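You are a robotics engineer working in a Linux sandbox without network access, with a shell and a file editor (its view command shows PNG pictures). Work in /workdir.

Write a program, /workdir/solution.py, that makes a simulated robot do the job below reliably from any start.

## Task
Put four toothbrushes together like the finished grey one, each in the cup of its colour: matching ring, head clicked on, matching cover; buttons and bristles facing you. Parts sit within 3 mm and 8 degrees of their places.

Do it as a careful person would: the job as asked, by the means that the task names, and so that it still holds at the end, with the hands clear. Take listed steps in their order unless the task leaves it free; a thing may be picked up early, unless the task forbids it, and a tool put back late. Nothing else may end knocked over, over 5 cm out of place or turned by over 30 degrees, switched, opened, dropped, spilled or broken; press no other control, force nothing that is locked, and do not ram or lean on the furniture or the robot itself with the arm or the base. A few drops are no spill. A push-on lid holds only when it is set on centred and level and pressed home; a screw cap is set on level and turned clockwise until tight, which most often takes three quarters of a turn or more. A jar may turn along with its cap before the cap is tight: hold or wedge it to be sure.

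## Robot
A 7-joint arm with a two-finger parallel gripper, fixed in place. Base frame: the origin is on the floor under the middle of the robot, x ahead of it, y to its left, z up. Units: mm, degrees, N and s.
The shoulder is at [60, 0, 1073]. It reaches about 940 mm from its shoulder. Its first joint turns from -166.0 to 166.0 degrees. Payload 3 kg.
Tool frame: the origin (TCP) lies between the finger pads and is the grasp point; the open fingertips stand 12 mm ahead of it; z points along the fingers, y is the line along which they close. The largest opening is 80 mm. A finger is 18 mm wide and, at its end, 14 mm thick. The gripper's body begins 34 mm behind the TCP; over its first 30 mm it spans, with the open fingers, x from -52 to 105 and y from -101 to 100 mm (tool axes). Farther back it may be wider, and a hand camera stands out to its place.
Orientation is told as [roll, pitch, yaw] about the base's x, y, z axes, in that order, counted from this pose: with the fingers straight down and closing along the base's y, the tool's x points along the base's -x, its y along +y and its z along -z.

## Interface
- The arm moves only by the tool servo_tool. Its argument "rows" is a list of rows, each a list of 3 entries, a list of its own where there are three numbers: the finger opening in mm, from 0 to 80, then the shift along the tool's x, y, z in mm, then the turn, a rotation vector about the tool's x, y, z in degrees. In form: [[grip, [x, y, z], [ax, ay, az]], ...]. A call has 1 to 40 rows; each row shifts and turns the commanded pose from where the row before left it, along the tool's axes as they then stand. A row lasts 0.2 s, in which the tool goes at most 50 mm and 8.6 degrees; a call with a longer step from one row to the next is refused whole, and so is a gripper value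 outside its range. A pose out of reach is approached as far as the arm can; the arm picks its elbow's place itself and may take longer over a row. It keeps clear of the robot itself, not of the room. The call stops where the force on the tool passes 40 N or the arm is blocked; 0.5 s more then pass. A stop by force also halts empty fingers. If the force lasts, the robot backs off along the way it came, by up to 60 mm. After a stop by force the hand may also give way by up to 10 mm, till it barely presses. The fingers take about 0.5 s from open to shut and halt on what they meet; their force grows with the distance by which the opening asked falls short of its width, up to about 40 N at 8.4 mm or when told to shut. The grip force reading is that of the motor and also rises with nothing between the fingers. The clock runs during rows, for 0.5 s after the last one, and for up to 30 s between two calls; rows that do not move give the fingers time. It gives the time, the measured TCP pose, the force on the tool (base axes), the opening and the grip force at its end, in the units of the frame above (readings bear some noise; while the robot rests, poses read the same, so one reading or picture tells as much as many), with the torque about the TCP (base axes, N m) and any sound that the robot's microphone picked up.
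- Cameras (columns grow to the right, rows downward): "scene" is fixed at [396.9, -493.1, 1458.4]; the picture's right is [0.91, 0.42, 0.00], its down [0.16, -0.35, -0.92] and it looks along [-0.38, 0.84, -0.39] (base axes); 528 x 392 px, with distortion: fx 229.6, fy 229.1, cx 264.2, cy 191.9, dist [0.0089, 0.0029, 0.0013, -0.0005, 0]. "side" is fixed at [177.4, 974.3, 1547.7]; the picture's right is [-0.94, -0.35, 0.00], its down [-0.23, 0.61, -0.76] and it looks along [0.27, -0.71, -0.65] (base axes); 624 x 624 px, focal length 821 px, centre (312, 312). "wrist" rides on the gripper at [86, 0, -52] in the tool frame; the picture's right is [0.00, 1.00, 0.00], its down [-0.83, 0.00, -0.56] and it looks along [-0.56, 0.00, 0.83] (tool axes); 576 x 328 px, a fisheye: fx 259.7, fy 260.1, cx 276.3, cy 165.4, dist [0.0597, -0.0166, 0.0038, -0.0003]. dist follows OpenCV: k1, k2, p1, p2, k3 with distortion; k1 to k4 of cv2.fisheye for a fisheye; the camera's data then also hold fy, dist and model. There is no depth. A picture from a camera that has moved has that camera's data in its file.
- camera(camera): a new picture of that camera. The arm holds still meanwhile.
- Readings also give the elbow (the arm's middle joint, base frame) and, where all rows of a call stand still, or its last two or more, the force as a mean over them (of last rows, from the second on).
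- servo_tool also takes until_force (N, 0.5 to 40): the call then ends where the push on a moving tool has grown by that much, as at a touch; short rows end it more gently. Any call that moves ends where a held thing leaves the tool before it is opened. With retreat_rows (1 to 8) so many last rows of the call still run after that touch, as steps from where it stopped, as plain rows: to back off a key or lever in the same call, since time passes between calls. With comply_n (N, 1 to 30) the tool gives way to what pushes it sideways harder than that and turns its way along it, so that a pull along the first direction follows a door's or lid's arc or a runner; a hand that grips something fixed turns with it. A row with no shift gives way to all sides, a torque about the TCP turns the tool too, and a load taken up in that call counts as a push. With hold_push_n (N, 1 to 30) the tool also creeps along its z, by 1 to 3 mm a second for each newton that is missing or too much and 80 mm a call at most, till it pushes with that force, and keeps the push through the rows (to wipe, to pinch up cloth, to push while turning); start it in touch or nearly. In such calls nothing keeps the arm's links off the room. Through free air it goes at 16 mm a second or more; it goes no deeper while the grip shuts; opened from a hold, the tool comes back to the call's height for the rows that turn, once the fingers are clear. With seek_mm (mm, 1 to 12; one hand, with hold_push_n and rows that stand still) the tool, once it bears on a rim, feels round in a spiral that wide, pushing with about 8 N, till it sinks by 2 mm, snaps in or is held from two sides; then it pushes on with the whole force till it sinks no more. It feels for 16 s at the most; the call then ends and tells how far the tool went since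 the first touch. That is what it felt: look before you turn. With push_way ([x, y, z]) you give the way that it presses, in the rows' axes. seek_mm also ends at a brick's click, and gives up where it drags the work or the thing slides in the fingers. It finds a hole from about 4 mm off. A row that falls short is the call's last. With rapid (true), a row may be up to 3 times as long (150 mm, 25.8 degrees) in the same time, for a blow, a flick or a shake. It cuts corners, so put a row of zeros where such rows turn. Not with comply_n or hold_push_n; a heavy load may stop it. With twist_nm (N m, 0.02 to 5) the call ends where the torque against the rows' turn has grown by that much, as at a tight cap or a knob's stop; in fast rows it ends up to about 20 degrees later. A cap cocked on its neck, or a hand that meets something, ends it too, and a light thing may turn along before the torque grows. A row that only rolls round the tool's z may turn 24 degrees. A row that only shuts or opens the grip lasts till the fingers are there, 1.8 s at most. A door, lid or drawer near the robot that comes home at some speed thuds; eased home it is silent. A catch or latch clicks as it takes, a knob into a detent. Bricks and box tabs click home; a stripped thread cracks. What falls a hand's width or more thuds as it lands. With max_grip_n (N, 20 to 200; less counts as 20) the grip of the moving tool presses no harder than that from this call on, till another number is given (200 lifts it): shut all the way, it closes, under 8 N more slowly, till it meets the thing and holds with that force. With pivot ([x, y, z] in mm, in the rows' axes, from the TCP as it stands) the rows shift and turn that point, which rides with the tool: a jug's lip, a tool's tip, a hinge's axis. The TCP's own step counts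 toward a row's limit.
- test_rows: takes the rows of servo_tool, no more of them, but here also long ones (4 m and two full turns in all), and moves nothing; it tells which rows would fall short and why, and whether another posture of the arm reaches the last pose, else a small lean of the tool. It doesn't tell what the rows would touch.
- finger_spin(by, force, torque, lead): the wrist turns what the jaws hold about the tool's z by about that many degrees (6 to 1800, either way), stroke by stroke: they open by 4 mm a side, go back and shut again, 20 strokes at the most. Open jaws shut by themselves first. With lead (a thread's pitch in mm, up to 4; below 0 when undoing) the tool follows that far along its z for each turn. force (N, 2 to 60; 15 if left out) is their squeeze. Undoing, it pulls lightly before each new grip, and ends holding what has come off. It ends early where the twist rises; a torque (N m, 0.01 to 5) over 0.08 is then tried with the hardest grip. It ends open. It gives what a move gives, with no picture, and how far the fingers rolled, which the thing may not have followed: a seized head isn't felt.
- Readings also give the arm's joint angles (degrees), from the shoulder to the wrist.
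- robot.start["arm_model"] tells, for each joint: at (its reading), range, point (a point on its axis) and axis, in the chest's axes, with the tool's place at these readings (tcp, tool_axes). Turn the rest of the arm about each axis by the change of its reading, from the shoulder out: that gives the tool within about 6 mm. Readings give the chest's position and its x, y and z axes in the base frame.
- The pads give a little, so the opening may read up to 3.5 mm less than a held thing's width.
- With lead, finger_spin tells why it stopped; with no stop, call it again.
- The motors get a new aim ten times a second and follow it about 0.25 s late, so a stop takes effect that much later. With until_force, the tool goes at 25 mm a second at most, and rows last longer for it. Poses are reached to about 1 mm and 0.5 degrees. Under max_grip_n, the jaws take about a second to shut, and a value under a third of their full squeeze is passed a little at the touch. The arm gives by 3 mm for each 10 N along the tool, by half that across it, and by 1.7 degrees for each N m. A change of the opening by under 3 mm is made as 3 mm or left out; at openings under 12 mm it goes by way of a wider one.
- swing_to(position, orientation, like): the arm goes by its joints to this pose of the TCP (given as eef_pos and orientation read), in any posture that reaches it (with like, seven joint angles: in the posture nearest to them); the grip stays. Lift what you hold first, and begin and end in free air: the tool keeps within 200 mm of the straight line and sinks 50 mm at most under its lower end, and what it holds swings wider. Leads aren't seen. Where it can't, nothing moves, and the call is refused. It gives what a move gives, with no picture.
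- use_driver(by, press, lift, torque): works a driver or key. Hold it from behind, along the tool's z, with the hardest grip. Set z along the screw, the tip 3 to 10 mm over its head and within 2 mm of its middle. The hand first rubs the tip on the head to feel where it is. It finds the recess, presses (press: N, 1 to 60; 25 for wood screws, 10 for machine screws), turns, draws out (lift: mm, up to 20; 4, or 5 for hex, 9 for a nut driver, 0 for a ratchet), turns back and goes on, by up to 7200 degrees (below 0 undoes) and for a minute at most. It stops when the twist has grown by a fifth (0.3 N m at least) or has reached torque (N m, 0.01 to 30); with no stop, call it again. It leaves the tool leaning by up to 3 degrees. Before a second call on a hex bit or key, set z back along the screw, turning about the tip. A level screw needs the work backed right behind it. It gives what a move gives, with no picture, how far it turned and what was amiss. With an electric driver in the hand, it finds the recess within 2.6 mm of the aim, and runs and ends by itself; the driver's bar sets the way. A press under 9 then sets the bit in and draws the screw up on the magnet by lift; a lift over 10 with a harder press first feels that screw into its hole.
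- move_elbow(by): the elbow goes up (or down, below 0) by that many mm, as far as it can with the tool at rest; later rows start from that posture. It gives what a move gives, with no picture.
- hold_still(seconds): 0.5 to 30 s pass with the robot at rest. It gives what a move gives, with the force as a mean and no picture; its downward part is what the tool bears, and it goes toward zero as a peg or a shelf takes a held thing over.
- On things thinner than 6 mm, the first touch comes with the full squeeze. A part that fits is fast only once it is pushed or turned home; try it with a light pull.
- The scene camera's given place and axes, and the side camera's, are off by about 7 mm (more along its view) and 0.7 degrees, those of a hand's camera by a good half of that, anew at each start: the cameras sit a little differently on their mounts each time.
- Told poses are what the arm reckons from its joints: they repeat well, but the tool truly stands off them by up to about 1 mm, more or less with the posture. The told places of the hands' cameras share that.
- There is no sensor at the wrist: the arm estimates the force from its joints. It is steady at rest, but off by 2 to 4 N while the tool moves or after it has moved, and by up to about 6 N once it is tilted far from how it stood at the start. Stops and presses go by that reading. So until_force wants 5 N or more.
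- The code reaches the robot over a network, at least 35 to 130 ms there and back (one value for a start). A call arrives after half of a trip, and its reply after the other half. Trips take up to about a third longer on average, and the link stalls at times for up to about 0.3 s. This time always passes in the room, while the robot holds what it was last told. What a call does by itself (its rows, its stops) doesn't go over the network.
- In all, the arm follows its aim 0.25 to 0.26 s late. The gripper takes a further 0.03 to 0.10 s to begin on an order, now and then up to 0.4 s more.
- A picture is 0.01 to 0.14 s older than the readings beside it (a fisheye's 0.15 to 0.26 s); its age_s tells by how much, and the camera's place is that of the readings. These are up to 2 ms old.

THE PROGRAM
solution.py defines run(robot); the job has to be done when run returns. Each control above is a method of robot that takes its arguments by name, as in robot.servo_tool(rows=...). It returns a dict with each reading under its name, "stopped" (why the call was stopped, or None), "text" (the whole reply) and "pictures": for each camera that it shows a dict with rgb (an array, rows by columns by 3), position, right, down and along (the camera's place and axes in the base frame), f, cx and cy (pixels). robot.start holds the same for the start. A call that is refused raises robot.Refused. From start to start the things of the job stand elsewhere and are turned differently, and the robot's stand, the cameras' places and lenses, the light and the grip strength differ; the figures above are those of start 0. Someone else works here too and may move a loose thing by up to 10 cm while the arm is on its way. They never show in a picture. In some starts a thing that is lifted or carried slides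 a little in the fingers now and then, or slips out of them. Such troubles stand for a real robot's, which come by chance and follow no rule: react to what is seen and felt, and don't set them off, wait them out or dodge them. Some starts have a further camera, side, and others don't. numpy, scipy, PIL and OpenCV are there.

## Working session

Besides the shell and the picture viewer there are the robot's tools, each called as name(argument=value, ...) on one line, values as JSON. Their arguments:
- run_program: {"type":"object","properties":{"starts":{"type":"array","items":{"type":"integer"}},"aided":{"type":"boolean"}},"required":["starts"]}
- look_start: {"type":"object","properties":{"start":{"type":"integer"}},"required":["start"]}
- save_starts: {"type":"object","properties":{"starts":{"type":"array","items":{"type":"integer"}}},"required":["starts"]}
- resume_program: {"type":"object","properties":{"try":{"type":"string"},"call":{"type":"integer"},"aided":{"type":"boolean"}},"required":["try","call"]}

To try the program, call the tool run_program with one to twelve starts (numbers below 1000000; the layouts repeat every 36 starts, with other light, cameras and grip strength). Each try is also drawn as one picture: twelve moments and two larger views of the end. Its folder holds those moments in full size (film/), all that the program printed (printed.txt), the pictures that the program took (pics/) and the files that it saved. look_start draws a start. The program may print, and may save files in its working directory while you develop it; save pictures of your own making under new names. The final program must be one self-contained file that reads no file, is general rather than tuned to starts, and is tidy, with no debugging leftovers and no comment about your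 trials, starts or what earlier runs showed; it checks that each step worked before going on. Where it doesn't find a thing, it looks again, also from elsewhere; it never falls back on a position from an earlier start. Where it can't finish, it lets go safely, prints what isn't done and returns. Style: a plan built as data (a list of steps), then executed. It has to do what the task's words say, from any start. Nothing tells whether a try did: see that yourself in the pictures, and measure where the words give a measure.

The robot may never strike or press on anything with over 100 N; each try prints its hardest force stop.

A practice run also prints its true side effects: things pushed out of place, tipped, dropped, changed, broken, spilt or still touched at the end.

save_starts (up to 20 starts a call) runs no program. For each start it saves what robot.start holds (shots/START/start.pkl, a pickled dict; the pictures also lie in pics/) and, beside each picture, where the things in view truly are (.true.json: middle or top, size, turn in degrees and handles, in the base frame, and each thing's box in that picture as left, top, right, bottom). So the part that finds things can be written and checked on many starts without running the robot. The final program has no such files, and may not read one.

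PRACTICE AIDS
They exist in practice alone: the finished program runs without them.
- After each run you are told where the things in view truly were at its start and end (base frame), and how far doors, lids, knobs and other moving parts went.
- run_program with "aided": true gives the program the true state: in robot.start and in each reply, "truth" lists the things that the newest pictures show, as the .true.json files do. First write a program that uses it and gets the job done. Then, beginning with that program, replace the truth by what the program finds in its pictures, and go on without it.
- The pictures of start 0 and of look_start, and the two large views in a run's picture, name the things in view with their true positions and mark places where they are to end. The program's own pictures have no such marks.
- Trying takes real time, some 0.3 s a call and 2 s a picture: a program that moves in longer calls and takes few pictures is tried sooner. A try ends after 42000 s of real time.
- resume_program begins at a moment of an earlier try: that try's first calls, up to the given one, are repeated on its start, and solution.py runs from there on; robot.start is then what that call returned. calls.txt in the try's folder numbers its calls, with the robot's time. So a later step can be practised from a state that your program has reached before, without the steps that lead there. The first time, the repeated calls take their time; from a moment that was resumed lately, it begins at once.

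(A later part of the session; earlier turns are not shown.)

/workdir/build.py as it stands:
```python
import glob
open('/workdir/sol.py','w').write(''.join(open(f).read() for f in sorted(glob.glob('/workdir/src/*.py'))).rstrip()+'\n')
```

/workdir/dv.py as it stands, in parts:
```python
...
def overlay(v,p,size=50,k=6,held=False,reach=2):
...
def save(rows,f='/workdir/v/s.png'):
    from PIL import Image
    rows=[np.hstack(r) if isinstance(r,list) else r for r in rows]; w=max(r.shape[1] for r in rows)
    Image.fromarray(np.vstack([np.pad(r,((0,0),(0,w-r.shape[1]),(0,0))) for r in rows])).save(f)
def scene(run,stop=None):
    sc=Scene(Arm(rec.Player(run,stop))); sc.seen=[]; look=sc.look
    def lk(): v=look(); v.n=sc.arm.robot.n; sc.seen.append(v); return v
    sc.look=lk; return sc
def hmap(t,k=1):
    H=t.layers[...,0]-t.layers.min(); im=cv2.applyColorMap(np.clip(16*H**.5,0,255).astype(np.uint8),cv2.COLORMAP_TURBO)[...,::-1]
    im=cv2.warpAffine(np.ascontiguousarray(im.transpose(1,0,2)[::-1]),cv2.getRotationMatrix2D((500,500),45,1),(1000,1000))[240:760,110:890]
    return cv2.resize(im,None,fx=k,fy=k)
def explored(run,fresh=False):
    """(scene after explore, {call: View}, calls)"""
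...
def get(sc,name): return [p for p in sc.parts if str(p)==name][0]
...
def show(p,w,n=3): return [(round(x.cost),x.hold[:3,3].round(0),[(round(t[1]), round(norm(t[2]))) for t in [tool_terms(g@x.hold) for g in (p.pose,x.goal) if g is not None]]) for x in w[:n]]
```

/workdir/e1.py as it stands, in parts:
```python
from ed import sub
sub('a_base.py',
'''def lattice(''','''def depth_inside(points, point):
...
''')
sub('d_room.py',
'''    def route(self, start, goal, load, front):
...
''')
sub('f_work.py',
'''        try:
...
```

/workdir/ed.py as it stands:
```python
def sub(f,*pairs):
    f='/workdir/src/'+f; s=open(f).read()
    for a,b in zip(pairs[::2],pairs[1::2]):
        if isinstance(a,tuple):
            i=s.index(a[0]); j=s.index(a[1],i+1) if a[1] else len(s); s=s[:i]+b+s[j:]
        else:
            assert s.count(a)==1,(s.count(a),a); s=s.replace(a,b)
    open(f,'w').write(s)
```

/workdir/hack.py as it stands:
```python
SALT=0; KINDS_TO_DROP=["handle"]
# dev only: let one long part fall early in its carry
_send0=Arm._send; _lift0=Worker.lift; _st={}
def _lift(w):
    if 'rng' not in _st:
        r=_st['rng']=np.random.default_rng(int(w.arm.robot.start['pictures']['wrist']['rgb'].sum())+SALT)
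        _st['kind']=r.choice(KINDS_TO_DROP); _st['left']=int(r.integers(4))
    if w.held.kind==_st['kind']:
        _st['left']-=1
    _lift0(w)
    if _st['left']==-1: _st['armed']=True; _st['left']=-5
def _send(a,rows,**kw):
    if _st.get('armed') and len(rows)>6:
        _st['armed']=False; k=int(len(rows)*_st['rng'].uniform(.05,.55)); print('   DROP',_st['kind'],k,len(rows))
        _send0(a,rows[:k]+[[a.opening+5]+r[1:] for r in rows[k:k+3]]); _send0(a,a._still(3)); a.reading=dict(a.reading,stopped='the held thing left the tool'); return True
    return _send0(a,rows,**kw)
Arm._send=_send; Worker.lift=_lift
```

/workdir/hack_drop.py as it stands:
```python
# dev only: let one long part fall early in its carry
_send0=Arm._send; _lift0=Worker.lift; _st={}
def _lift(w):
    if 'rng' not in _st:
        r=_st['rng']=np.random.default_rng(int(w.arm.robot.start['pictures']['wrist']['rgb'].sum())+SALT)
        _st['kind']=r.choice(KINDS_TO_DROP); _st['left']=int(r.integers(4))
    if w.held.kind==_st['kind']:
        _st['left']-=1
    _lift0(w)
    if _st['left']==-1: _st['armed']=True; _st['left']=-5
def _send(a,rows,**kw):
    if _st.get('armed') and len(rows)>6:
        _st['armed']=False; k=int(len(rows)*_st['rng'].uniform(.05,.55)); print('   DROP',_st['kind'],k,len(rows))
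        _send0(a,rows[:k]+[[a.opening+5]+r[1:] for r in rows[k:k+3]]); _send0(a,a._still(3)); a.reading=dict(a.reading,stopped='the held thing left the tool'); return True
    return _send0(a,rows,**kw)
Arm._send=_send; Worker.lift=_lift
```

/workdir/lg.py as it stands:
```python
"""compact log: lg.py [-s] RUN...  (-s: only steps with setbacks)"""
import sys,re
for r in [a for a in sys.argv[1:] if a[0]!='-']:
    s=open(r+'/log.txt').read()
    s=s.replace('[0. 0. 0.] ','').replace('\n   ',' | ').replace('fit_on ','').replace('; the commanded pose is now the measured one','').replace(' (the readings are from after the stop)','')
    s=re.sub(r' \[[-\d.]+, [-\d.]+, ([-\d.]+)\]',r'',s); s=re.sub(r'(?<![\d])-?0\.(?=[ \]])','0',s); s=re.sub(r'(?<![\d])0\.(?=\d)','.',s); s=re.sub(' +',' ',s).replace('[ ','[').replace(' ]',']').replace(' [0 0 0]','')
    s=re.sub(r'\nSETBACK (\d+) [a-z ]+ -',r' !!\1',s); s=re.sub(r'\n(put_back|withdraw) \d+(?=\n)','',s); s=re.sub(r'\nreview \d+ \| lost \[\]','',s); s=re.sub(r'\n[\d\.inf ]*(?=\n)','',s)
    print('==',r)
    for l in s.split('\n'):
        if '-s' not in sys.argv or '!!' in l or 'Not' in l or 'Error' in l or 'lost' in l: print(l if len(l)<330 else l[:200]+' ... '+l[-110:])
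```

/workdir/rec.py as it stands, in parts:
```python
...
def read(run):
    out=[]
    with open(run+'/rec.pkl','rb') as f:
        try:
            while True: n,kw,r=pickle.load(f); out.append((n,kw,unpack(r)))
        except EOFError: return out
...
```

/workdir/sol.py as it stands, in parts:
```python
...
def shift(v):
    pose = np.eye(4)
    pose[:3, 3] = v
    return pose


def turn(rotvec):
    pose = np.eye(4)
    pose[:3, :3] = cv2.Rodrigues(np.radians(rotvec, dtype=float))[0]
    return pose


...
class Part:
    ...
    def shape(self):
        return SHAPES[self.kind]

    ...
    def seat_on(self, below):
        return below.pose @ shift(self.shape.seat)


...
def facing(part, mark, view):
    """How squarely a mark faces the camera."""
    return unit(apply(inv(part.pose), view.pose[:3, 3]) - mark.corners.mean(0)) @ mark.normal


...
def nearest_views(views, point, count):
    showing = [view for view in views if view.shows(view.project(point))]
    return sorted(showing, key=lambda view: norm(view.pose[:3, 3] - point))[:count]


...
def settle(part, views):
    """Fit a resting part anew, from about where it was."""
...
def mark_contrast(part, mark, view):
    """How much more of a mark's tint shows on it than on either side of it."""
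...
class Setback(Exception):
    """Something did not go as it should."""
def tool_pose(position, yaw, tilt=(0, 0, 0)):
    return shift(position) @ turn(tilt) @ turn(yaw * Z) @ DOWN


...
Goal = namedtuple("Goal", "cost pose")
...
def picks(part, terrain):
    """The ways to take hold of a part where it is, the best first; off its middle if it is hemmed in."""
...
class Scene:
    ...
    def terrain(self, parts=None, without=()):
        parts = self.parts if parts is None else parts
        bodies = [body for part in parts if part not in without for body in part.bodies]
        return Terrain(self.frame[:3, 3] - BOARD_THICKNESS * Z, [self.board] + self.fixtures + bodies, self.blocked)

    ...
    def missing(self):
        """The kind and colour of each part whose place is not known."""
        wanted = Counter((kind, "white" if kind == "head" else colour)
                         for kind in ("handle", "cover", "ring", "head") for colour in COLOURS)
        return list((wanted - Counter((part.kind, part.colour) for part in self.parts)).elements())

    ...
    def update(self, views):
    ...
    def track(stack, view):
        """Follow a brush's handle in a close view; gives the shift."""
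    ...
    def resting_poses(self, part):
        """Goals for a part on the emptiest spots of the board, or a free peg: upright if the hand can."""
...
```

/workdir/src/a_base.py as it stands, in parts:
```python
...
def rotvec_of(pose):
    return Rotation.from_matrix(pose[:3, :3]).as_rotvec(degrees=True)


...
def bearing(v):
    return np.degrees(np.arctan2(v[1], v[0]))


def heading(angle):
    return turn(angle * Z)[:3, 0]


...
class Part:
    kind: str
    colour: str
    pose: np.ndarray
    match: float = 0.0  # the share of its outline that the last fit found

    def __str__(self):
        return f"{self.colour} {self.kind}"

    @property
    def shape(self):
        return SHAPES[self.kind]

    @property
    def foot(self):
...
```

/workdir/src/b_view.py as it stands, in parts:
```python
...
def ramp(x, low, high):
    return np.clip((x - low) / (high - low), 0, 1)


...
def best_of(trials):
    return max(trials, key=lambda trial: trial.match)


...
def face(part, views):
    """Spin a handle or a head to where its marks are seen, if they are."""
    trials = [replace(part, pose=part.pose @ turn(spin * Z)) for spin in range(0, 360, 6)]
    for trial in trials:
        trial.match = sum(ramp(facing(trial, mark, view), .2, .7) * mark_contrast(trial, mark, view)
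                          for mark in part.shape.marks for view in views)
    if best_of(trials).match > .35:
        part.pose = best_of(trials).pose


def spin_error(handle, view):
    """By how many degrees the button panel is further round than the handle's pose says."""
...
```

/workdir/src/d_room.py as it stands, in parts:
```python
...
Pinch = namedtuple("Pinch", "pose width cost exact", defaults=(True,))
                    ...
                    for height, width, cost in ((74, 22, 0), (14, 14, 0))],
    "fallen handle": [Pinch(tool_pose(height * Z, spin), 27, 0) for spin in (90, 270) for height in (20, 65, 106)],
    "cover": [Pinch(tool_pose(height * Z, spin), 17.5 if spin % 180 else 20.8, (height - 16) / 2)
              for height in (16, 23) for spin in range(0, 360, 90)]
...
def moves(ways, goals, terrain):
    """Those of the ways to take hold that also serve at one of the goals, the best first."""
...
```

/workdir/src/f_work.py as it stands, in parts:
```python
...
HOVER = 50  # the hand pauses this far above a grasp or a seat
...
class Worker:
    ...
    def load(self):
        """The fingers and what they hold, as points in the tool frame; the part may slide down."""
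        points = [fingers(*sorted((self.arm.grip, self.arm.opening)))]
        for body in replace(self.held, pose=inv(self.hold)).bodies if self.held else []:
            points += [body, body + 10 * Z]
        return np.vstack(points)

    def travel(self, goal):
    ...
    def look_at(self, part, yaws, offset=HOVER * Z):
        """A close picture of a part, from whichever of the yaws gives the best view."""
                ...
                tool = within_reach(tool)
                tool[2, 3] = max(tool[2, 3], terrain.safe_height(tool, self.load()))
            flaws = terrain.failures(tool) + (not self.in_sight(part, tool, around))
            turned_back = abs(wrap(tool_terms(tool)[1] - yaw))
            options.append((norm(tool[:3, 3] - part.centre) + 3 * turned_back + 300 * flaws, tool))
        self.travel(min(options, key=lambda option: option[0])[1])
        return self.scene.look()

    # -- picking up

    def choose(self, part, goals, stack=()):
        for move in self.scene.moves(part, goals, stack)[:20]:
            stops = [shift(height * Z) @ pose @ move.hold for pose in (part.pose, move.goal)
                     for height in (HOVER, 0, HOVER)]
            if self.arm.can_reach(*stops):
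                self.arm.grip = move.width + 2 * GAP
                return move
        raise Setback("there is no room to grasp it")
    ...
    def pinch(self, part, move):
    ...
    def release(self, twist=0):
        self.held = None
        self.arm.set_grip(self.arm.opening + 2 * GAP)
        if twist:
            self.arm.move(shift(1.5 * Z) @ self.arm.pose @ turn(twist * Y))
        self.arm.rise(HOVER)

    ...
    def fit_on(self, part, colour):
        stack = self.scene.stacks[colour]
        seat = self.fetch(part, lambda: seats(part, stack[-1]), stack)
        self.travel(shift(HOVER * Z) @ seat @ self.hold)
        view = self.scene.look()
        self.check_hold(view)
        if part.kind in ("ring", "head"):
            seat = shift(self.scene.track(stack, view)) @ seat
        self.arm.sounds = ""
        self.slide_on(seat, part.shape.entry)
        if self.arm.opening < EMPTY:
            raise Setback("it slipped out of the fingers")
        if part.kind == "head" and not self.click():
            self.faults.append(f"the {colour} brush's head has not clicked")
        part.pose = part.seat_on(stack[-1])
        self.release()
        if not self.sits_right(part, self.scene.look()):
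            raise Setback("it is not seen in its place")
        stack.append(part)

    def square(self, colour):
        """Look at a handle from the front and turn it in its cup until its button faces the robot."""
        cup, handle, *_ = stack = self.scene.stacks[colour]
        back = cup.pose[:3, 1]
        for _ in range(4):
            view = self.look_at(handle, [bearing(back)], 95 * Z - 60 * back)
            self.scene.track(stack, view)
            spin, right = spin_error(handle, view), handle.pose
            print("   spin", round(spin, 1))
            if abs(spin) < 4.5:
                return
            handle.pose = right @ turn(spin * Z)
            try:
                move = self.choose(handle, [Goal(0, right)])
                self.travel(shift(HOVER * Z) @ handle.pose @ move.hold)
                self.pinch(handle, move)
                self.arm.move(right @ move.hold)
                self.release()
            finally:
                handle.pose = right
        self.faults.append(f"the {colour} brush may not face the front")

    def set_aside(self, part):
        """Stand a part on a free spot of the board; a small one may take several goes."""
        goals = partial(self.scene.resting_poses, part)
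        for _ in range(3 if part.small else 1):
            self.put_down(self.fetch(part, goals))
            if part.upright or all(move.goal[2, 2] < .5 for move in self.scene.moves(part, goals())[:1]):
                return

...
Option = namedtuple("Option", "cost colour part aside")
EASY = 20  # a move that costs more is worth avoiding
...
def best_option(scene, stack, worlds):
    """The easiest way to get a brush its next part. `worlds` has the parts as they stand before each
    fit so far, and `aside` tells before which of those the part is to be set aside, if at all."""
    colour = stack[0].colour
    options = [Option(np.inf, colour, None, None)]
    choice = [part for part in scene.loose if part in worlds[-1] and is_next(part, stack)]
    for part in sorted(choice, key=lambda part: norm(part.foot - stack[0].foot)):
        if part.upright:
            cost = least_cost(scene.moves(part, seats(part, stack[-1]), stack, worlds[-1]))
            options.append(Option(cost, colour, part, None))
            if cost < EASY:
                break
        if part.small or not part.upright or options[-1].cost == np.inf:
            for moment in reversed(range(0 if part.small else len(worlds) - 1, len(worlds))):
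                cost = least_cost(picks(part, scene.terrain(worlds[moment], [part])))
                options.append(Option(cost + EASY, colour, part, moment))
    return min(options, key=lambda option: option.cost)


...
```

```bash
cd /workdir; cp -r src bak/src026; for s in 22 24 27 29 30 32; do python lg.py runs/026_start$s | awk '/handle|DROP|!!|aside|lost \[.+\]|Not|==|Error/ || (/^square/ && !/spin -?[0-3]?\.[0-9]$/)' | grep -v "^[a-z]* handle [a-z]* [0-9]* | grasp [0-9]* 1[13][46] [^|]*| w [0-9.]* | short [-0-9.]* | seen" | cut -c1-230 | head -24; done
```

```text
== runs/026_start22
yellow handle yellow 56 | grasp 26 116 [(120, 40), (120, 40)] | w 24.0 | short 19.3 | short 19.3 | seen .78 [-1.2 -.4 .4]
set_aside pink cover 91 | grasp 12 16 [(105, 10), (60, 10)] | w 17.5
pink handle pink 108 | grasp 26 116 [(120, 40), (120, 40)] | w 23.8 | DROP handle 10 23 !!120 the arm fell short (the held thing left the tool)
white head teal 335 | grasp 6 68 [(45, 0), (45, 0)] | w 12.0 !!346 the arm fell short (stopped in row 7: the held thing left the tool)
set_aside white head 377 | grasp 103 14 [(60, 0), (-30, 0)] | w 12.7
set_aside white head 427 | grasp 32 74 [(150, 31), (90, 55)] | w 11.3 | short -.1
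== runs/026_start24
blue handle blue 39 | grasp 43 134 [(0, 10), (0, 10)] | w 21.4 | elbow 70 32 | DROP handle 1 15 !!52 the arm fell short (the held thing left the tool)
set_aside blue cover 100 !!105 it is not where it was
review 105 | lost ['blue cover']
set_aside pink cover 223 | grasp 18 23 [(121, 10), (60, 10)] | w 17.6
set_aside teal cover 389 | grasp 31 16 [(18, 25), (120, 52)] | w 20.3 | hold .94 .5 [0 .2 2.3] [0 6. 0]
Not done: the blue brush lacks its cover.
== runs/026_start27
teal handle teal 145 | grasp 26 116 [(119, 40), (120, 40)] | w 23.9 | DROP handle 4 11 !!157 the arm fell short (the held thing left the tool)
pink cover pink 281 !!286 it is not where it was
review 286 | lost ['pink cover']
Not done: the teal brush lacks its handle, ring, head, cover.
== runs/026_start29
set_aside yellow cover 39 | grasp 10 23 [(91, 0), (90, 0)] | w 20.6
set_aside blue cover 162 | grasp 14 23 [(84, 0), (60, 0)] | w 20.6
teal handle teal 179 | grasp 26 116 [(120, 40), (120, 40)] | w 24.1 | DROP handle 4 11 !!191 the arm fell short (the held thing left the tool)
== runs/026_start30
pink handle pink 90 | grasp 26 116 [(120, 40), (120, 40)] | w 23.9 | DROP handle 4 23 !!102 the arm fell short (the held thing left the tool)
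set_aside pink handle 133 | grasp 117 106 [(52, 4), (-30, 5)] | w 23.9
set_aside pink handle 183 | grasp 31 106 [(150, 41), (90, 50)] | w 24.2
set_aside white head 438 | grasp 15 74 [(105, 27), (60, 25)] | w .0 !!453 the fingers closed to 0 mm
set_aside white head 483 | elbow 75 40 | grasp 107 14 [(81, 2), (-30, 5)] | w 12.9
set_aside white head 537 | grasp 34 73 [(148, 50), (120, 45)] | w 11.3 | short -.8
== runs/026_start32
set_aside yellow cover 90 | grasp 18 23 [(54, 10), (60, 10)] | w 17.6
teal handle teal 162 | grasp 26 116 [(135, 40), (135, 40)] | w 24.2 | DROP handle 1 11 !!174 the arm fell short (the held thing left the tool)
```

```bash
cd /workdir && python tl.py runs/026_start30 90 280 -c | cut -c1-150 | grep -v "ring\|cover"; python lg.py runs/026_start30 | grep "pink" | cut -c1-200; python tl.py runs/026_start29 -c | grep "passed"; cat > t50.py <<'E'
from dv import *
sc,V,C=explored('runs/026_start30')
ks=[i for i in sorted(V) if i>205][:14]; views=[V[i] for i in ks]; print(ks)
t=[t for t in V[ks[3]].truth if 'handle' in t['name'] and abs(t['yaw']+45)>10][0]; print(t)
c=np.array(t.get('centre',t.get('middle')))
p=Part('handle','pink',shift(c-82.75*Z)); settle(p,views); print(p.match,p.foot)
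p.pose=shift(p.foot)@turn(t['yaw']*Z); m=p.shape.marks[0]
near=nearest_views(views,p.centre,10)
print([(round(facing(p,m,v),2),round(mark_contrast(p,m,v),2),v in near) for v in views])
vs=sorted(views,key=lambda v:-facing(p,m,v))[:4]
save([[overlay(v,p,130,2) for v in vs]])
E
python t50.py
```

```text
      100 toothbrush handle [ 463.  510. 1001.] {'yaw': -45.0, 'tilt': 0}
101 thud None
      107 toothbrush handle [371. 437. 880.] {'yaw': -38.0, 'tilt': 91}
      107 brush head [426. 447. 909.] {'yaw': -19.0, 'tilt': 37}
      147 toothbrush handle [370. 438. 929.] {'yaw': -38.0, 'tilt': 91}
      149 toothbrush handle [332. 463. 931.] {'yaw': -120.0, 'tilt': 90}
      157 toothbrush handle [330. 463. 880.] {'yaw': -120.0, 'tilt': 91}
      197 toothbrush handle [331. 463. 929.] {'yaw': -121.0, 'tilt': 91}
      197 brush head [426. 445. 908.] {'yaw': -18.0, 'tilt': 40}
      199 toothbrush handle [ 330.  441. 1000.] {'yaw': 170.0, 'tilt': 1}
      214 toothbrush handle [330. 441. 950.] {'yaw': 169.0, 'tilt': 0}
      214 brush head [395. 431. 876.] {'yaw': 171.0, 'tilt': 94}
      252 toothbrush handle [ 598.  280. 1010.] {'yaw': 123.0, 'tilt': 0}
      257 toothbrush handle [597. 280. 958.] {'yaw': 123.0, 'tilt': 0}
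pink handle pink 90 | grasp 26 116 [(120, 40), (120, 40)] | w 23.9 | DROP handle 4 23 !!102 the arm fell short (the held thing left the tool)
set_aside pink handle 133 | grasp 117 106 [(52, 4), (-30, 5)] | w 23.9
set_aside pink handle 183 | grasp 31 106 [(150, 41), (90, 50)] | w 24.2
pink handle pink 240 | grasp 27 116 [(15, 40), (-30, 40)] | w 23.0 | short -.4 | seen .85 [-.3 -.3 .4]
pink ring pink 313 | grasp 9 14 [(120, 0), (90, 0)] | w 17.2 | track .89 [-1. 0 0] | short .2 | seen .52 [.1 .1 1.3]
square pink 400 | track .8 [0 .1 0] | spin .0
white head pink 402 | grasp 6 68 [(45, 0), (45, 0)] | w 12.0 | track .61 [.1 0 0] | short 6.3 | short 6.1 | push 20 snap | seen .5 [-.1 .1 0]
pink cover pink 610 | grasp 7 16 [(-4, 0), (135, 0)] | w 20.7 | short -.5 | seen .9 [0 .1 -.5] [0 0 3.]
[214, 216, 218, 220, 222, 224, 226, 228, 230, 232, 234, 236, 238, 240]
{'name': 'toothbrush handle', 'centre': [330.0, 441.0, 950.0], 'size': [27.0, 27.0, 165.0], 'yaw': 169.0, 'tilt': 0, 'foot_top_z': [868.0, 1033.0]}
0.9479639361599711 [331.4  440.69 867.86]
[(-0.36, -0.0, True), (-0.57, -0.05, True), (-0.65, -0.45, True), (-0.67, -0.72, True), (-0.44, -0.85, True), (-0.36, -0.81, True), (-0.2, 0.0, False), (0.06, -0.0, False), (0.46, 0.47, True), (0.15, -0.0, False), (-0.11, -0.3, True), (-0.23, -0.0, False), (0.03, -0.0, False), (0.32, -0.08, True)]
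```

View /workdir/v/s.png

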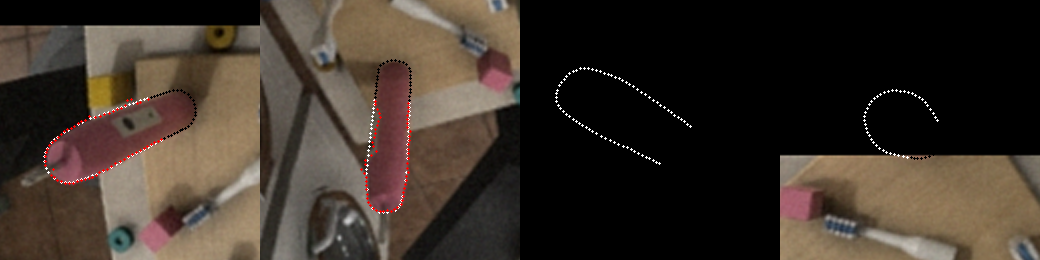

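```bash
cd /workdir && python - <<'E'
import ed
ed.sub('a_base.py','''that the last fit found
''','''that the last fit found
    faced: bool = False  # whether its front has been seen
''')
ed.sub('b_view.py','''    if best_of(trials).match > .35:
''','''    part.faced = best_of(trials).match > .35
    if part.faced:
''')
ed.sub('f_work.py',('    def square(self, colour):','    def set_aside'),'''    def square(self, colour):
        """Turn a handle in its cup, a little at a time, until its button faces the robot."""
        cup, handle, *_ = stack = self.scene.stacks[colour]
        for _ in range(12):
            self.scene.track(stack, self.find_front(handle))
            spin = rotvec_of(inv(cup.pose) @ handle.pose)[2]
            print("   spin", round(spin, 1))
            if abs(spin) < 4.5:
                return
            goal = handle.pose @ turn(-np.clip(spin, -20, 20) * Z)
            move = self.choose(handle, [Goal(0, goal)])
            self.travel(shift(HOVER * Z) @ handle.pose @ move.hold)
            self.pinch(handle, move)
            self.arm.move(goal @ move.hold)
            handle.pose = goal
            self.release()
        self.faults.append(f"the {colour} brush does not face the front")

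''','''    # -- picking up
''','''    def find_front(self, handle):
        """Go round a standing handle until its button is seen; gives that view."""
        for side in (0, 90, -90, 180):
            yaw = bearing(self.scene.frame[:3, 1]) + side
            view = self.look_at(handle, [yaw], 95 * Z - 60 * heading(yaw))
            face(handle, [view])
            if handle.faced:
                handle.pose = handle.pose @ turn(spin_error(handle, view) * Z)
                return view
        raise Setback("its button is not seen")

    # -- picking up
''','''        stack = self.scene.stacks[colour]
        seat = self.fetch''','''        stack = self.scene.stacks[colour]
        if part.kind == "handle" and not part.faced:
            self.find_front(part)
        seat = self.fetch''')
E
python tl.py runs/026_start29 | grep -B3 "passed" | cut -c1-170
cat > t51.py <<'E'
from dv import *
import re
for r in sys.argv[1:]:
    sc,V,C=explored(r); o=[]
    for c,n in re.findall(r'square (\w+) (\d+)',open(r+'/log.txt').read()):
        v=V[min(i for i in V if i>int(n))]; cup=sc.stacks[c][0]; p=Part('handle',c,cup.pose); m=p.shape.marks[0]; face(p,[v]); a=rotvec_of(inv(cup.pose)@p.pose)[2]
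        o.append('%.2f %d %.1f/%.1f'%(ramp(facing(p,m,v),.2,.7)*mark_contrast(p,m,v),a,a+spin_error(p,v),spin_error(Part('handle',c,cup.pose),v)))
    print(r[5:],' | '.join(o))
E
python t51.py runs/02[34]* runs/026_start30
```

```text
173 servo 17  t 374.4 [301.2, 467.7, 941.2] [-0.1, -0.2, 60.2] F [0.3, -1.3, -1.7] w 20.6 17.0  
174 camera 
      174 bristle cover [301. 469. 933.] {'yaw': 60.0, 'tilt': 0}
175 servo 18 6 t 378.6 [301.4, 467.9, 890.2] [-0.1, 0.3, 60.2] F [0.8, 0.6, 1.0] w 20.6 16.9 stopped in row 17: the force on the tool passed its limit at 40 N (the readin
023_start10 0.63 -5 -3.4/-3.4 | 0.79 0 -0.9/-0.9 | 0.74 0 -1.1/-1.1 | 0.63 -5 0.5/0.5
023_start12 0.63 -5 -1.0/-1.0 | 0.85 -5 -1.2/-1.2 | 0.77 0 2.5/2.5 | 0.60 0 2.1/2.1
023_start14 0.59 0 -0.1/-0.1 | 0.89 0 -1.5/-1.5 | 0.82 0 -2.2/-2.2 | 0.61 0 -1.9/-1.9
023_start15 0.61 -12 -8.1/-8.1 | 0.93 0 1.5/1.5 | 0.93 0 0.2/0.2 | 0.84 0 -1.2/-1.2 | 0.88 0 -0.2/-0.2
023_start16 0.66 -5 -0.9/-0.8 | 0.87 0 0.5/0.5 | 0.79 0 -3.5/-3.5 | 0.64 -5 0.2/0.2
023_start17 0.63 -6 -0.1/-0.1 | 0.91 0 -0.7/-0.7 | 0.85 0 2.7/2.7 | 0.63 -6 -1.3/-1.3
023_start4 0.64 0 4.4/4.4 | 0.86 0 0.2/0.2 | 0.72 6 1.8/1.9 | 0.65 -6 -1.6/-1.6
023_start41 0.63 -5 -1.8/-1.8 | 0.91 0 -0.8/-0.8 | 0.86 0 -0.1/-0.1 | 0.64 -5 -1.1/-1.1
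023_start42 0.61 0 0.3/0.3 | 0.96 0 -0.2/-0.2 | 0.80 0 -0.3/-0.3 | 0.65 0 -2.4/-2.4
023_start43 0.61 -5 -4.4/-4.4 | 0.89 0 -0.2/-0.2 | 0.87 0 -0.9/-0.9 | 0.67 6 3.1/3.1
023_start47 0.59 -6 -1.4/-1.4 | 0.91 0 0.5/0.5 | 0.89 0 -0.1/-0.1 | 0.69 0 -1.3/-1.3
023_start49 0.61 -6 -1.5/-1.5 | 0.89 0 -0.7/-0.7 | 0.83 0 -0.7/-0.7 | 0.62 -6 -0.2/-0.3
024_start12 0.61 6 -0.1/-0.1 | 0.93 0 2.8/2.8 | 0.78 0 1.0/1.0 | 0.63 -5 1.0/1.0
024_start14 0.68 -5 -0.4/-0.4 | 0.89 6 1.4/1.4 | 0.83 0 -2.8/-2.8 | 0.63 0 -0.8/-0.8
024_start15 0.65 0 -4.3/-4.3 | 0.95 0 2.7/2.7 | 0.88 0 -1.6/-1.6 | 0.68 -6 0.2/0.2
024_start18 0.57 -6 -2.9/-2.9 | 0.91 0 1.0/1.0 | 0.79 0 -0.1/-0.1 | 0.63 -6 0.4/0.4
024_start20 0.64 -5 -0.8/-0.8 | 0.92 0 0.6/0.6 | 0.83 5 2.9/2.9 | 0.66 0 2.6/2.6
024_start21 0.62 -6 2.0/1.9 | 0.81 0 0.6/0.6 | 0.80 0 1.2/1.2 | 0.58 5 0.2/0.2
024_start47 0.62 -6 0.2/0.2 | 0.88 0 1.0/1.0 | 0.79 0 1.0/1.0 | 0.65 -6 1.1/1.1
024_start49 0.61 -6 -0.8/-0.8 | 0.88 0 -0.9/-0.9 | 0.79 5 1.8/1.9 | 0.62 -6 -0.7/-0.7
026_start30 0.68 -6 -0.7/-0.7 | 0.83 0 -0.3/-0.3 | -0.17 0 -0.0/0.0 | 0.66 0 0.5/0.5
```

```bash
cd /workdir && cat > t52.py <<'E'
from dv import *
sc,V,C=explored('runs/026_start27')
ks=[i for i in sorted(V) if i>158][:14]; views=[V[i] for i in ks]
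for c,ks in (('blue',('handle','ring')),('yellow',('handle','ring')),('pink',('handle',))):
    for k in ks: p=get(sc,c+' '+k); sc.loose.remove(p); p.pose=p.seat_on(sc.stacks[c][-1]); sc.stacks[c].append(p)
sc.loose.remove(get(sc,'teal handle'))
sc.update(views); print(sc.missing())
p=get(sc,'teal handle'); print(p.foot,p.axis,p.match); T=sc.terrain(without=[p]); print(show(p,picks(p,T)))
sc.first_sight=[],[]; pickle.dump(sc,open('/tmp/sc27.pkl','wb'))
save([[overlay(v,p,200,2) for v in nearest_views(views,p.centre,2)],hmap(sc.terrain())[100:450]])
E
python t52.py
```

```text
   lost ['white head']
[]
[598.15 401.29 888.98] [ 0.67 -0.74 -0.03] 0.6460555412646939
[]/workdir/t52.py:9: DeprecationWarning: Pickle, copy, and deepcopy support will be removed from itertools in Python 3.14.
  sc.first_sight=[],[]; pickle.dump(sc,open('/tmp/sc27.pkl','wb'))
```

View /workdir/v/s.png

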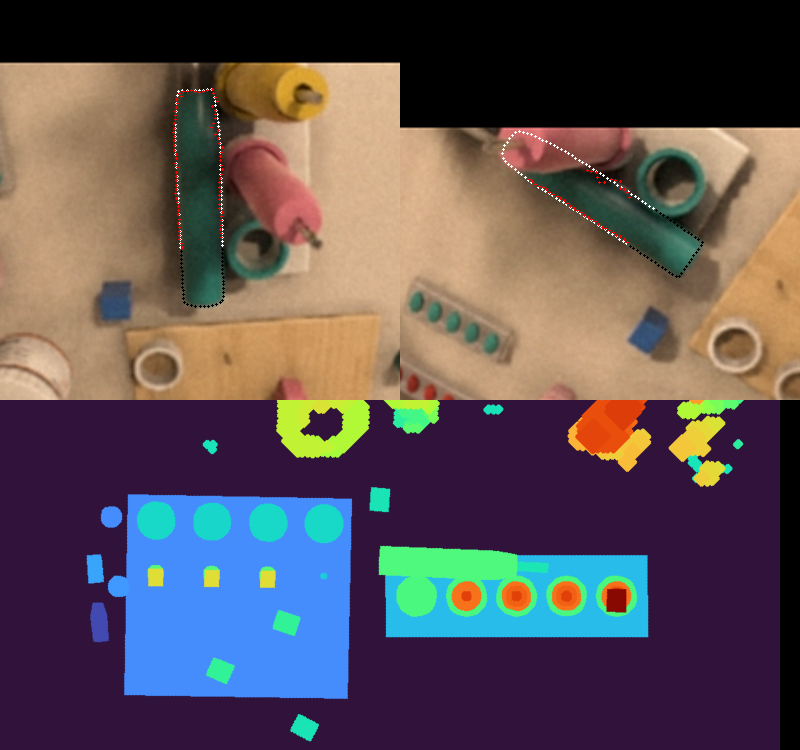

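```bash
cd /workdir && python - <<'E'
import ed
ed.sub('d_room.py','''    "fallen handle": [Pinch(tool_pose(height * Z, spin), 27, 0) for spin in (90, 270) for height in (20, 65, 106)],
''','''    "fallen handle": [Pinch(tool_pose(height * Z, spin), 27, ((height - 70) / 15) ** 2) for spin in (90, 270)
                      for height in (2, 20, 40, 65, 85, 106, 126)],
''')
ed.sub('f_work.py','Option(cost + EASY, colour, part, moment)','Option(cost + EASY + part.upright * moment / 4, colour, part, moment)')
E
python - <<'E' 2>&1 | tail -3
from dv import *
sc=pickle.load(open('/tmp/sc27.pkl','rb'))
p=get(sc,'teal handle'); T=sc.terrain(without=[p]); print(show(p,picks(p,T))); print(show(p,sc.moves(p,sc.resting_poses(p))))
E
(echo 'SALT=0; KINDS_TO_DROP=["handle"]'; cat hack_drop.py) > hack.py
```

```text
<stdin>:2: DeprecationWarning: Pickle, copy, and deepcopy support will be removed from itertools in Python 3.14.
[(37, array([-0.,  0.,  2.]), [(132, 2)]), (37, array([-0.,  0.,  2.]), [(132, 3)]), (38, array([-0.,  0.,  2.]), [(132, 8)])]
[(132, array([-0.,  0.,  2.]), [(132, 2), (-30, 0)]), (132, array([-0.,  0.,  2.]), [(132, 3), (-30, 5)]), (132, array([-0.,  0.,  2.]), [(132, 2), (-30, 0)])]
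```

run_program(starts=[27,30,35,3,18,20], aided=true)

```text
start 27: the program ran to its end; ended at 852 s after 431 calls; force stops 0; side effects: none; picture: runs/027_start27/film.png
truly, at the start (base frame, mm): toothbrush handle middle [545.0, 508.0, 950.0], turned -46.0 degrees; marker ring middle [438.0, 622.0, 864.0], turned -106.0 degrees; bristle cover middle [426.0, 337.0, 874.0], turned -164.0 degrees; toothbrush handle middle [506.0, 548.0, 950.0], turned -46.0 degrees; marker ring middle [394.0, 569.0, 864.0], turned 130.0 degrees; bristle cover middle [487.0, 424.0, 882.0], turned 28.0 degrees; toothbrush handle middle [467.0, 588.0, 950.0], turned -46.0 degrees; marker ring middle [318.0, 440.0, 864.0], turned -121.0 degrees; bristle cover middle [407.0, 437.0, 882.0], turned 20.0 degrees; toothbrush handle middle [584.0, 468.0, 950.0], turned -46.0 degrees; marker ring middle [515.0, 287.0, 864.0], turned -153.0 degrees; bristle cover middle [640.0, 445.0, 874.0], turned 131.0 degrees; brush head middle [428.0, 551.0, 910.0], turned -46.0 degrees; brush head middle [467.0, 510.0, 910.0], turned -46.0 degrees; brush head middle [506.0, 470.0, 910.0], turned -46.0 degrees; brush head middle [545.0, 430.0, 910.0], turned -46.0 degrees
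truly, at the end (base frame, mm): toothbrush handle middle [597.0, 350.0, 958.0], turned -47.0 degrees; marker ring middle [597.0, 350.0, 1015.0], turned -138.0 degrees; bristle cover middle [594.0, 346.0, 1092.0], turned -45.0 degrees; toothbrush handle middle [632.0, 315.0, 958.0], turned -45.0 degrees; marker ring middle [633.0, 315.0, 1015.0], turned 56.0 degrees; bristle cover middle [630.0, 312.0, 1092.0], turned 135.0 degrees; toothbrush handle middle [668.0, 279.0, 958.0], turned -45.0 degrees; marker ring middle [669.0, 278.0, 1015.0], turned -75.0 degrees; bristle cover middle [666.0, 276.0, 1092.0], turned 135.0 degrees; toothbrush handle middle [703.0, 244.0, 958.0], turned -45.0 degrees; marker ring middle [703.0, 244.0, 1015.0], turned -122.0 degrees; bristle cover middle [700.0, 241.0, 1092.0], turned 135.0 degrees; brush head middle [595.0, 348.0, 1062.0], turned -45.0 degrees; brush head middle [630.0, 313.0, 1062.0], turned -45.0 degrees; brush head middle [666.0, 277.0, 1062.0], turned -45.0 degrees; brush head middle [701.0, 242.0, 1062.0], turned -45.0 degrees

start 30: the program ran to its end; ended at 1169 s after 587 calls; force stops 0; side effects: none; picture: runs/027_start30/film.png
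truly, at the start (base frame, mm): toothbrush handle middle [503.0, 470.0, 950.0], turned -45.0 degrees; marker ring middle [356.0, 331.0, 864.0], turned 32.0 degrees; bristle cover middle [438.0, 378.0, 882.0], turned -166.0 degrees; toothbrush handle middle [463.0, 510.0, 950.0], turned -45.0 degrees; marker ring middle [454.0, 318.0, 872.0], turned -174.0 degrees; bristle cover middle [378.0, 375.0, 882.0], turned 175.0 degrees; toothbrush handle middle [424.0, 549.0, 950.0], turned -45.0 degrees; marker ring middle [316.0, 499.0, 864.0], turned 25.0 degrees; bristle cover middle [284.0, 421.0, 874.0], turned -136.0 degrees; toothbrush handle middle [542.0, 431.0, 950.0], turned -45.0 degrees; marker ring middle [650.0, 345.0, 864.0], turned -5.0 degrees; bristle cover middle [377.0, 558.0, 874.0], turned 41.0 degrees; brush head middle [385.0, 511.0, 910.0], turned -45.0 degrees; brush head middle [425.0, 471.0, 910.0], turned -45.0 degrees; brush head middle [464.0, 432.0, 910.0], turned -45.0 degrees; brush head middle [504.0, 392.0, 910.0], turned -45.0 degrees
truly, at the end (base frame, mm): toothbrush handle middle [562.0, 314.0, 958.0], turned -45.0 degrees; marker ring middle [561.0, 314.0, 1015.0], turned 68.0 degrees; bristle cover middle [559.0, 311.0, 1092.0], turned -45.0 degrees; toothbrush handle middle [597.0, 280.0, 958.0], turned -46.0 degrees; marker ring middle [598.0, 280.0, 1015.0], turned 140.0 degrees; bristle cover middle [595.0, 277.0, 1092.0], turned -45.0 degrees; toothbrush handle middle [633.0, 244.0, 958.0], turned -45.0 degrees; marker ring middle [634.0, 244.0, 1015.0], turned -140.0 degrees; bristle cover middle [631.0, 241.0, 1092.0], turned -45.0 degrees; toothbrush handle middle [668.0, 209.0, 958.0], turned -44.0 degrees; marker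 ring middle [668.0, 208.0, 1015.0], turned 29.0 degrees; bristle cover middle [666.0, 206.0, 1092.0], turned -45.0 degrees; brush head middle [596.0, 278.0, 1062.0], turned -45.0 degrees; brush head middle [560.0, 312.0, 1062.0], turned -45.0 degrees; brush head middle [631.0, 242.0, 1062.0], turned -44.0 degrees; brush head middle [666.0, 207.0, 1062.0], turned -45.0 degrees

start 35: the program ran to its end; ended at 1847 s after 1005 calls; force stops 0; side effects: none; picture: runs/027_start35/film.png
truly, at the start (base frame, mm): toothbrush handle middle [538.0, 577.0, 950.0], turned -45.0 degrees; marker ring middle [440.0, 432.0, 872.0], turned 28.0 degrees; bristle cover middle [683.0, 459.0, 874.0], turned 117.0 degrees; toothbrush handle middle [498.0, 616.0, 950.0], turned -45.0 degrees; marker ring middle [539.0, 366.0, 864.0], turned 141.0 degrees; bristle cover middle [413.0, 500.0, 882.0], turned -39.0 degrees; toothbrush handle middle [459.0, 656.0, 950.0], turned -45.0 degrees; marker ring middle [327.0, 548.0, 872.0], turned -112.0 degrees; bristle cover middle [581.0, 333.0, 874.0], turned -92.0 degrees; toothbrush handle middle [577.0, 537.0, 950.0], turned -45.0 degrees; marker ring middle [564.0, 270.0, 864.0], turned 40.0 degrees; bristle cover middle [384.0, 465.0, 874.0], turned -75.0 degrees; brush head middle [420.0, 617.0, 910.0], turned -45.0 degrees; brush head middle [460.0, 578.0, 910.0], turned -45.0 degrees; brush head middle [499.0, 538.0, 910.0], turned -45.0 degrees; brush head middle [539.0, 498.0, 910.0], turned -45.0 degrees
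truly, at the end (base frame, mm): toothbrush handle middle [598.0, 421.0, 958.0], turned -49.0 degrees; marker ring middle [599.0, 421.0, 1015.0], turned 68.0 degrees; bristle cover middle [359.0, 536.0, 882.0], turned 86.0 degrees; toothbrush handle middle [633.0, 386.0, 958.0], turned -45.0 degrees; marker ring middle [632.0, 387.0, 1015.0], turned -130.0 degrees; bristle cover middle [630.0, 384.0, 1092.0], turned 135.0 degrees; toothbrush handle middle [668.0, 351.0, 958.0], turned -45.0 degrees; marker ring middle [668.0, 351.0, 1015.0], turned -23.0 degrees; bristle cover middle [664.0, 348.0, 1092.0], turned 135.0 degrees; toothbrush handle middle [704.0, 315.0, 958.0], turned -45.0 degrees; marker ring middle [704.0, 315.0, 1015.0], turned 69.0 degrees; bristle cover middle [701.0, 312.0, 1092.0], turned -45.0 degrees; brush head middle [631.0, 384.0, 1062.0], turned -45.0 degrees; brush head middle [666.0, 349.0, 1062.0], turned -43.0 degrees; brush head middle [461.0, 581.0, 910.0], turned 180.0 degrees; brush head middle [702.0, 313.0, 1062.0], turned -45.0 degrees

start 3: the program ran to its end; ended at 847 s after 419 calls; force stops 0; side effects: none; picture: runs/027_start3/film.png
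truly, at the start (base frame, mm): toothbrush handle middle [484.0, 508.0, 950.0], turned -45.0 degrees; marker ring middle [401.0, 421.0, 872.0], turned -150.0 degrees; bristle cover middle [306.0, 385.0, 874.0], turned 72.0 degrees; toothbrush handle middle [444.0, 547.0, 950.0], turned -45.0 degrees; marker ring middle [652.0, 371.0, 864.0], turned 60.0 degrees; bristle cover middle [407.0, 307.0, 874.0], turned -110.0 degrees; toothbrush handle middle [404.0, 587.0, 950.0], turned -45.0 degrees; marker ring middle [526.0, 211.0, 864.0], turned 101.0 degrees; bristle cover middle [349.0, 350.0, 874.0], turned -98.0 degrees; toothbrush handle middle [523.0, 468.0, 950.0], turned -45.0 degrees; marker ring middle [258.0, 500.0, 864.0], turned -176.0 degrees; bristle cover middle [292.0, 454.0, 882.0], turned 160.0 degrees; brush head middle [366.0, 548.0, 910.0], turned -45.0 degrees; brush head middle [405.0, 509.0, 910.0], turned -45.0 degrees; brush head middle [445.0, 469.0, 910.0], turned -45.0 degrees; brush head middle [485.0, 430.0, 910.0], turned -45.0 degrees
truly, at the end (base frame, mm): toothbrush handle middle [527.0, 350.0, 958.0], turned -45.0 degrees; marker ring middle [527.0, 350.0, 1015.0], turned -138.0 degrees; bristle cover middle [524.0, 347.0, 1092.0], turned 135.0 degrees; toothbrush handle middle [562.0, 314.0, 958.0], turned -48.0 degrees; marker ring middle [562.0, 314.0, 1015.0], turned 177.0 degrees; bristle cover middle [559.0, 311.0, 1092.0], turned -45.0 degrees; toothbrush handle middle [597.0, 279.0, 958.0], turned -47.0 degrees; marker ring middle [597.0, 278.0, 1015.0], turned 124.0 degrees; bristle cover middle [595.0, 275.0, 1092.0], turned -45.0 degrees; toothbrush handle middle [632.0, 244.0, 958.0], turned -45.0 degrees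; marker ring middle [632.0, 244.0, 1015.0], turned 124.0 degrees; bristle cover middle [630.0, 241.0, 1092.0], turned 135.0 degrees; brush head middle [525.0, 348.0, 1062.0], turned -45.0 degrees; brush head middle [560.0, 312.0, 1062.0], turned -45.0 degrees; brush head middle [595.0, 277.0, 1062.0], turned -45.0 degrees; brush head middle [630.0, 242.0, 1062.0], turned -45.0 degrees

start 18: the program ran to its end; ended at 871 s after 443 calls; force stops 0; side effects: none; picture: runs/027_start18/film.png
truly, at the start (base frame, mm): toothbrush handle middle [467.0, 506.0, 950.0], turned -45.0 degrees; marker ring middle [517.0, 511.0, 864.0], turned -145.0 degrees; bristle cover middle [301.0, 453.0, 882.0], turned -50.0 degrees; toothbrush handle middle [428.0, 545.0, 950.0], turned -45.0 degrees; marker ring middle [407.0, 440.0, 872.0], turned -44.0 degrees; bristle cover middle [314.0, 373.0, 874.0], turned -110.0 degrees; toothbrush handle middle [388.0, 585.0, 950.0], turned -45.0 degrees; marker ring middle [484.0, 281.0, 864.0], turned 142.0 degrees; bristle cover middle [516.0, 226.0, 874.0], turned -177.0 degrees; toothbrush handle middle [507.0, 466.0, 950.0], turned -45.0 degrees; marker ring middle [456.0, 380.0, 872.0], turned -106.0 degrees; bristle cover middle [288.0, 542.0, 874.0], turned 167.0 degrees; brush head middle [349.0, 546.0, 910.0], turned -45.0 degrees; brush head middle [389.0, 507.0, 910.0], turned -45.0 degrees; brush head middle [429.0, 467.0, 910.0], turned -45.0 degrees; brush head middle [468.0, 428.0, 910.0], turned -45.0 degrees
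truly, at the end (base frame, mm): toothbrush handle middle [527.0, 350.0, 958.0], turned -45.0 degrees; marker ring middle [527.0, 350.0, 1015.0], turned 124.0 degrees; bristle cover middle [523.0, 347.0, 1092.0], turned -44.0 degrees; toothbrush handle middle [562.0, 315.0, 958.0], turned -45.0 degrees; marker ring middle [562.0, 316.0, 1015.0], turned 81.0 degrees; bristle cover middle [560.0, 311.0, 1092.0], turned -45.0 degrees; toothbrush handle middle [597.0, 279.0, 958.0], turned -44.0 degrees; marker ring middle [597.0, 279.0, 1015.0], turned 171.0 degrees; bristle cover middle [595.0, 276.0, 1092.0], turned -45.0 degrees; toothbrush handle middle [632.0, 244.0, 958.0], turned -45.0 degrees; marker ring middle [631.0, 244.0, 1015.0], turned 30.0 degrees; bristle cover middle [629.0, 242.0, 1092.0], turned -45.0 degrees; brush head middle [525.0, 348.0, 1062.0], turned -44.0 degrees; brush head middle [560.0, 313.0, 1062.0], turned -45.0 degrees; brush head middle [595.0, 278.0, 1062.0], turned -45.0 degrees; brush head middle [630.0, 242.0, 1062.0], turned -45.0 degrees

start 20: the program ran to its end; ended at 1817 s after 848 calls; force stops 0; side effects: none; picture: runs/027_start20/film.png
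truly, at the start (base frame, mm): toothbrush handle middle [467.0, 576.0, 950.0], turned -45.0 degrees; marker ring middle [317.0, 466.0, 864.0], turned -36.0 degrees; bristle cover middle [643.0, 430.0, 874.0], turned 99.0 degrees; toothbrush handle middle [428.0, 616.0, 950.0], turned -45.0 degrees; marker ring middle [489.0, 350.0, 864.0], turned 164.0 degrees; bristle cover middle [606.0, 457.0, 874.0], turned -64.0 degrees; toothbrush handle middle [388.0, 655.0, 950.0], turned -45.0 degrees; marker ring middle [431.0, 367.0, 864.0], turned -3.0 degrees; bristle cover middle [564.0, 524.0, 874.0], turned -120.0 degrees; toothbrush handle middle [507.0, 537.0, 950.0], turned -45.0 degrees; marker ring middle [333.0, 658.0, 864.0], turned -165.0 degrees; bristle cover middle [395.0, 504.0, 882.0], turned -45.0 degrees; brush head middle [350.0, 617.0, 910.0], turned -45.0 degrees; brush head middle [389.0, 577.0, 910.0], turned -45.0 degrees; brush head middle [429.0, 538.0, 910.0], turned -45.0 degrees; brush head middle [468.0, 498.0, 910.0], turned -45.0 degrees
truly, at the end (base frame, mm): toothbrush handle middle [526.0, 420.0, 958.0], turned -46.0 degrees; marker ring middle [526.0, 420.0, 1015.0], turned 5.0 degrees; bristle cover middle [523.0, 418.0, 1092.0], turned -45.0 degrees; toothbrush handle middle [562.0, 386.0, 958.0], turned -45.0 degrees; marker ring middle [562.0, 386.0, 1015.0], turned -164.0 degrees; bristle cover middle [559.0, 383.0, 1092.0], turned -45.0 degrees; toothbrush handle middle [293.0, 546.0, 950.0], turned 111.0 degrees; marker ring middle [431.0, 367.0, 864.0], turned -3.0 degrees; bristle cover middle [564.0, 524.0, 874.0], turned -120.0 degrees; toothbrush handle middle [632.0, 315.0, 958.0], turned -45.0 degrees; marker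 ring middle [632.0, 315.0, 1015.0], turned 136.0 degrees; bristle cover middle [629.0, 313.0, 1092.0], turned -46.0 degrees; brush head middle [525.0, 419.0, 1062.0], turned -45.0 degrees; brush head middle [560.0, 384.0, 1062.0], turned -45.0 degrees; brush head middle [624.0, 538.0, 867.0], turned -159.0 degrees; brush head middle [630.0, 313.0, 1062.0], turned -45.0 degrees
```

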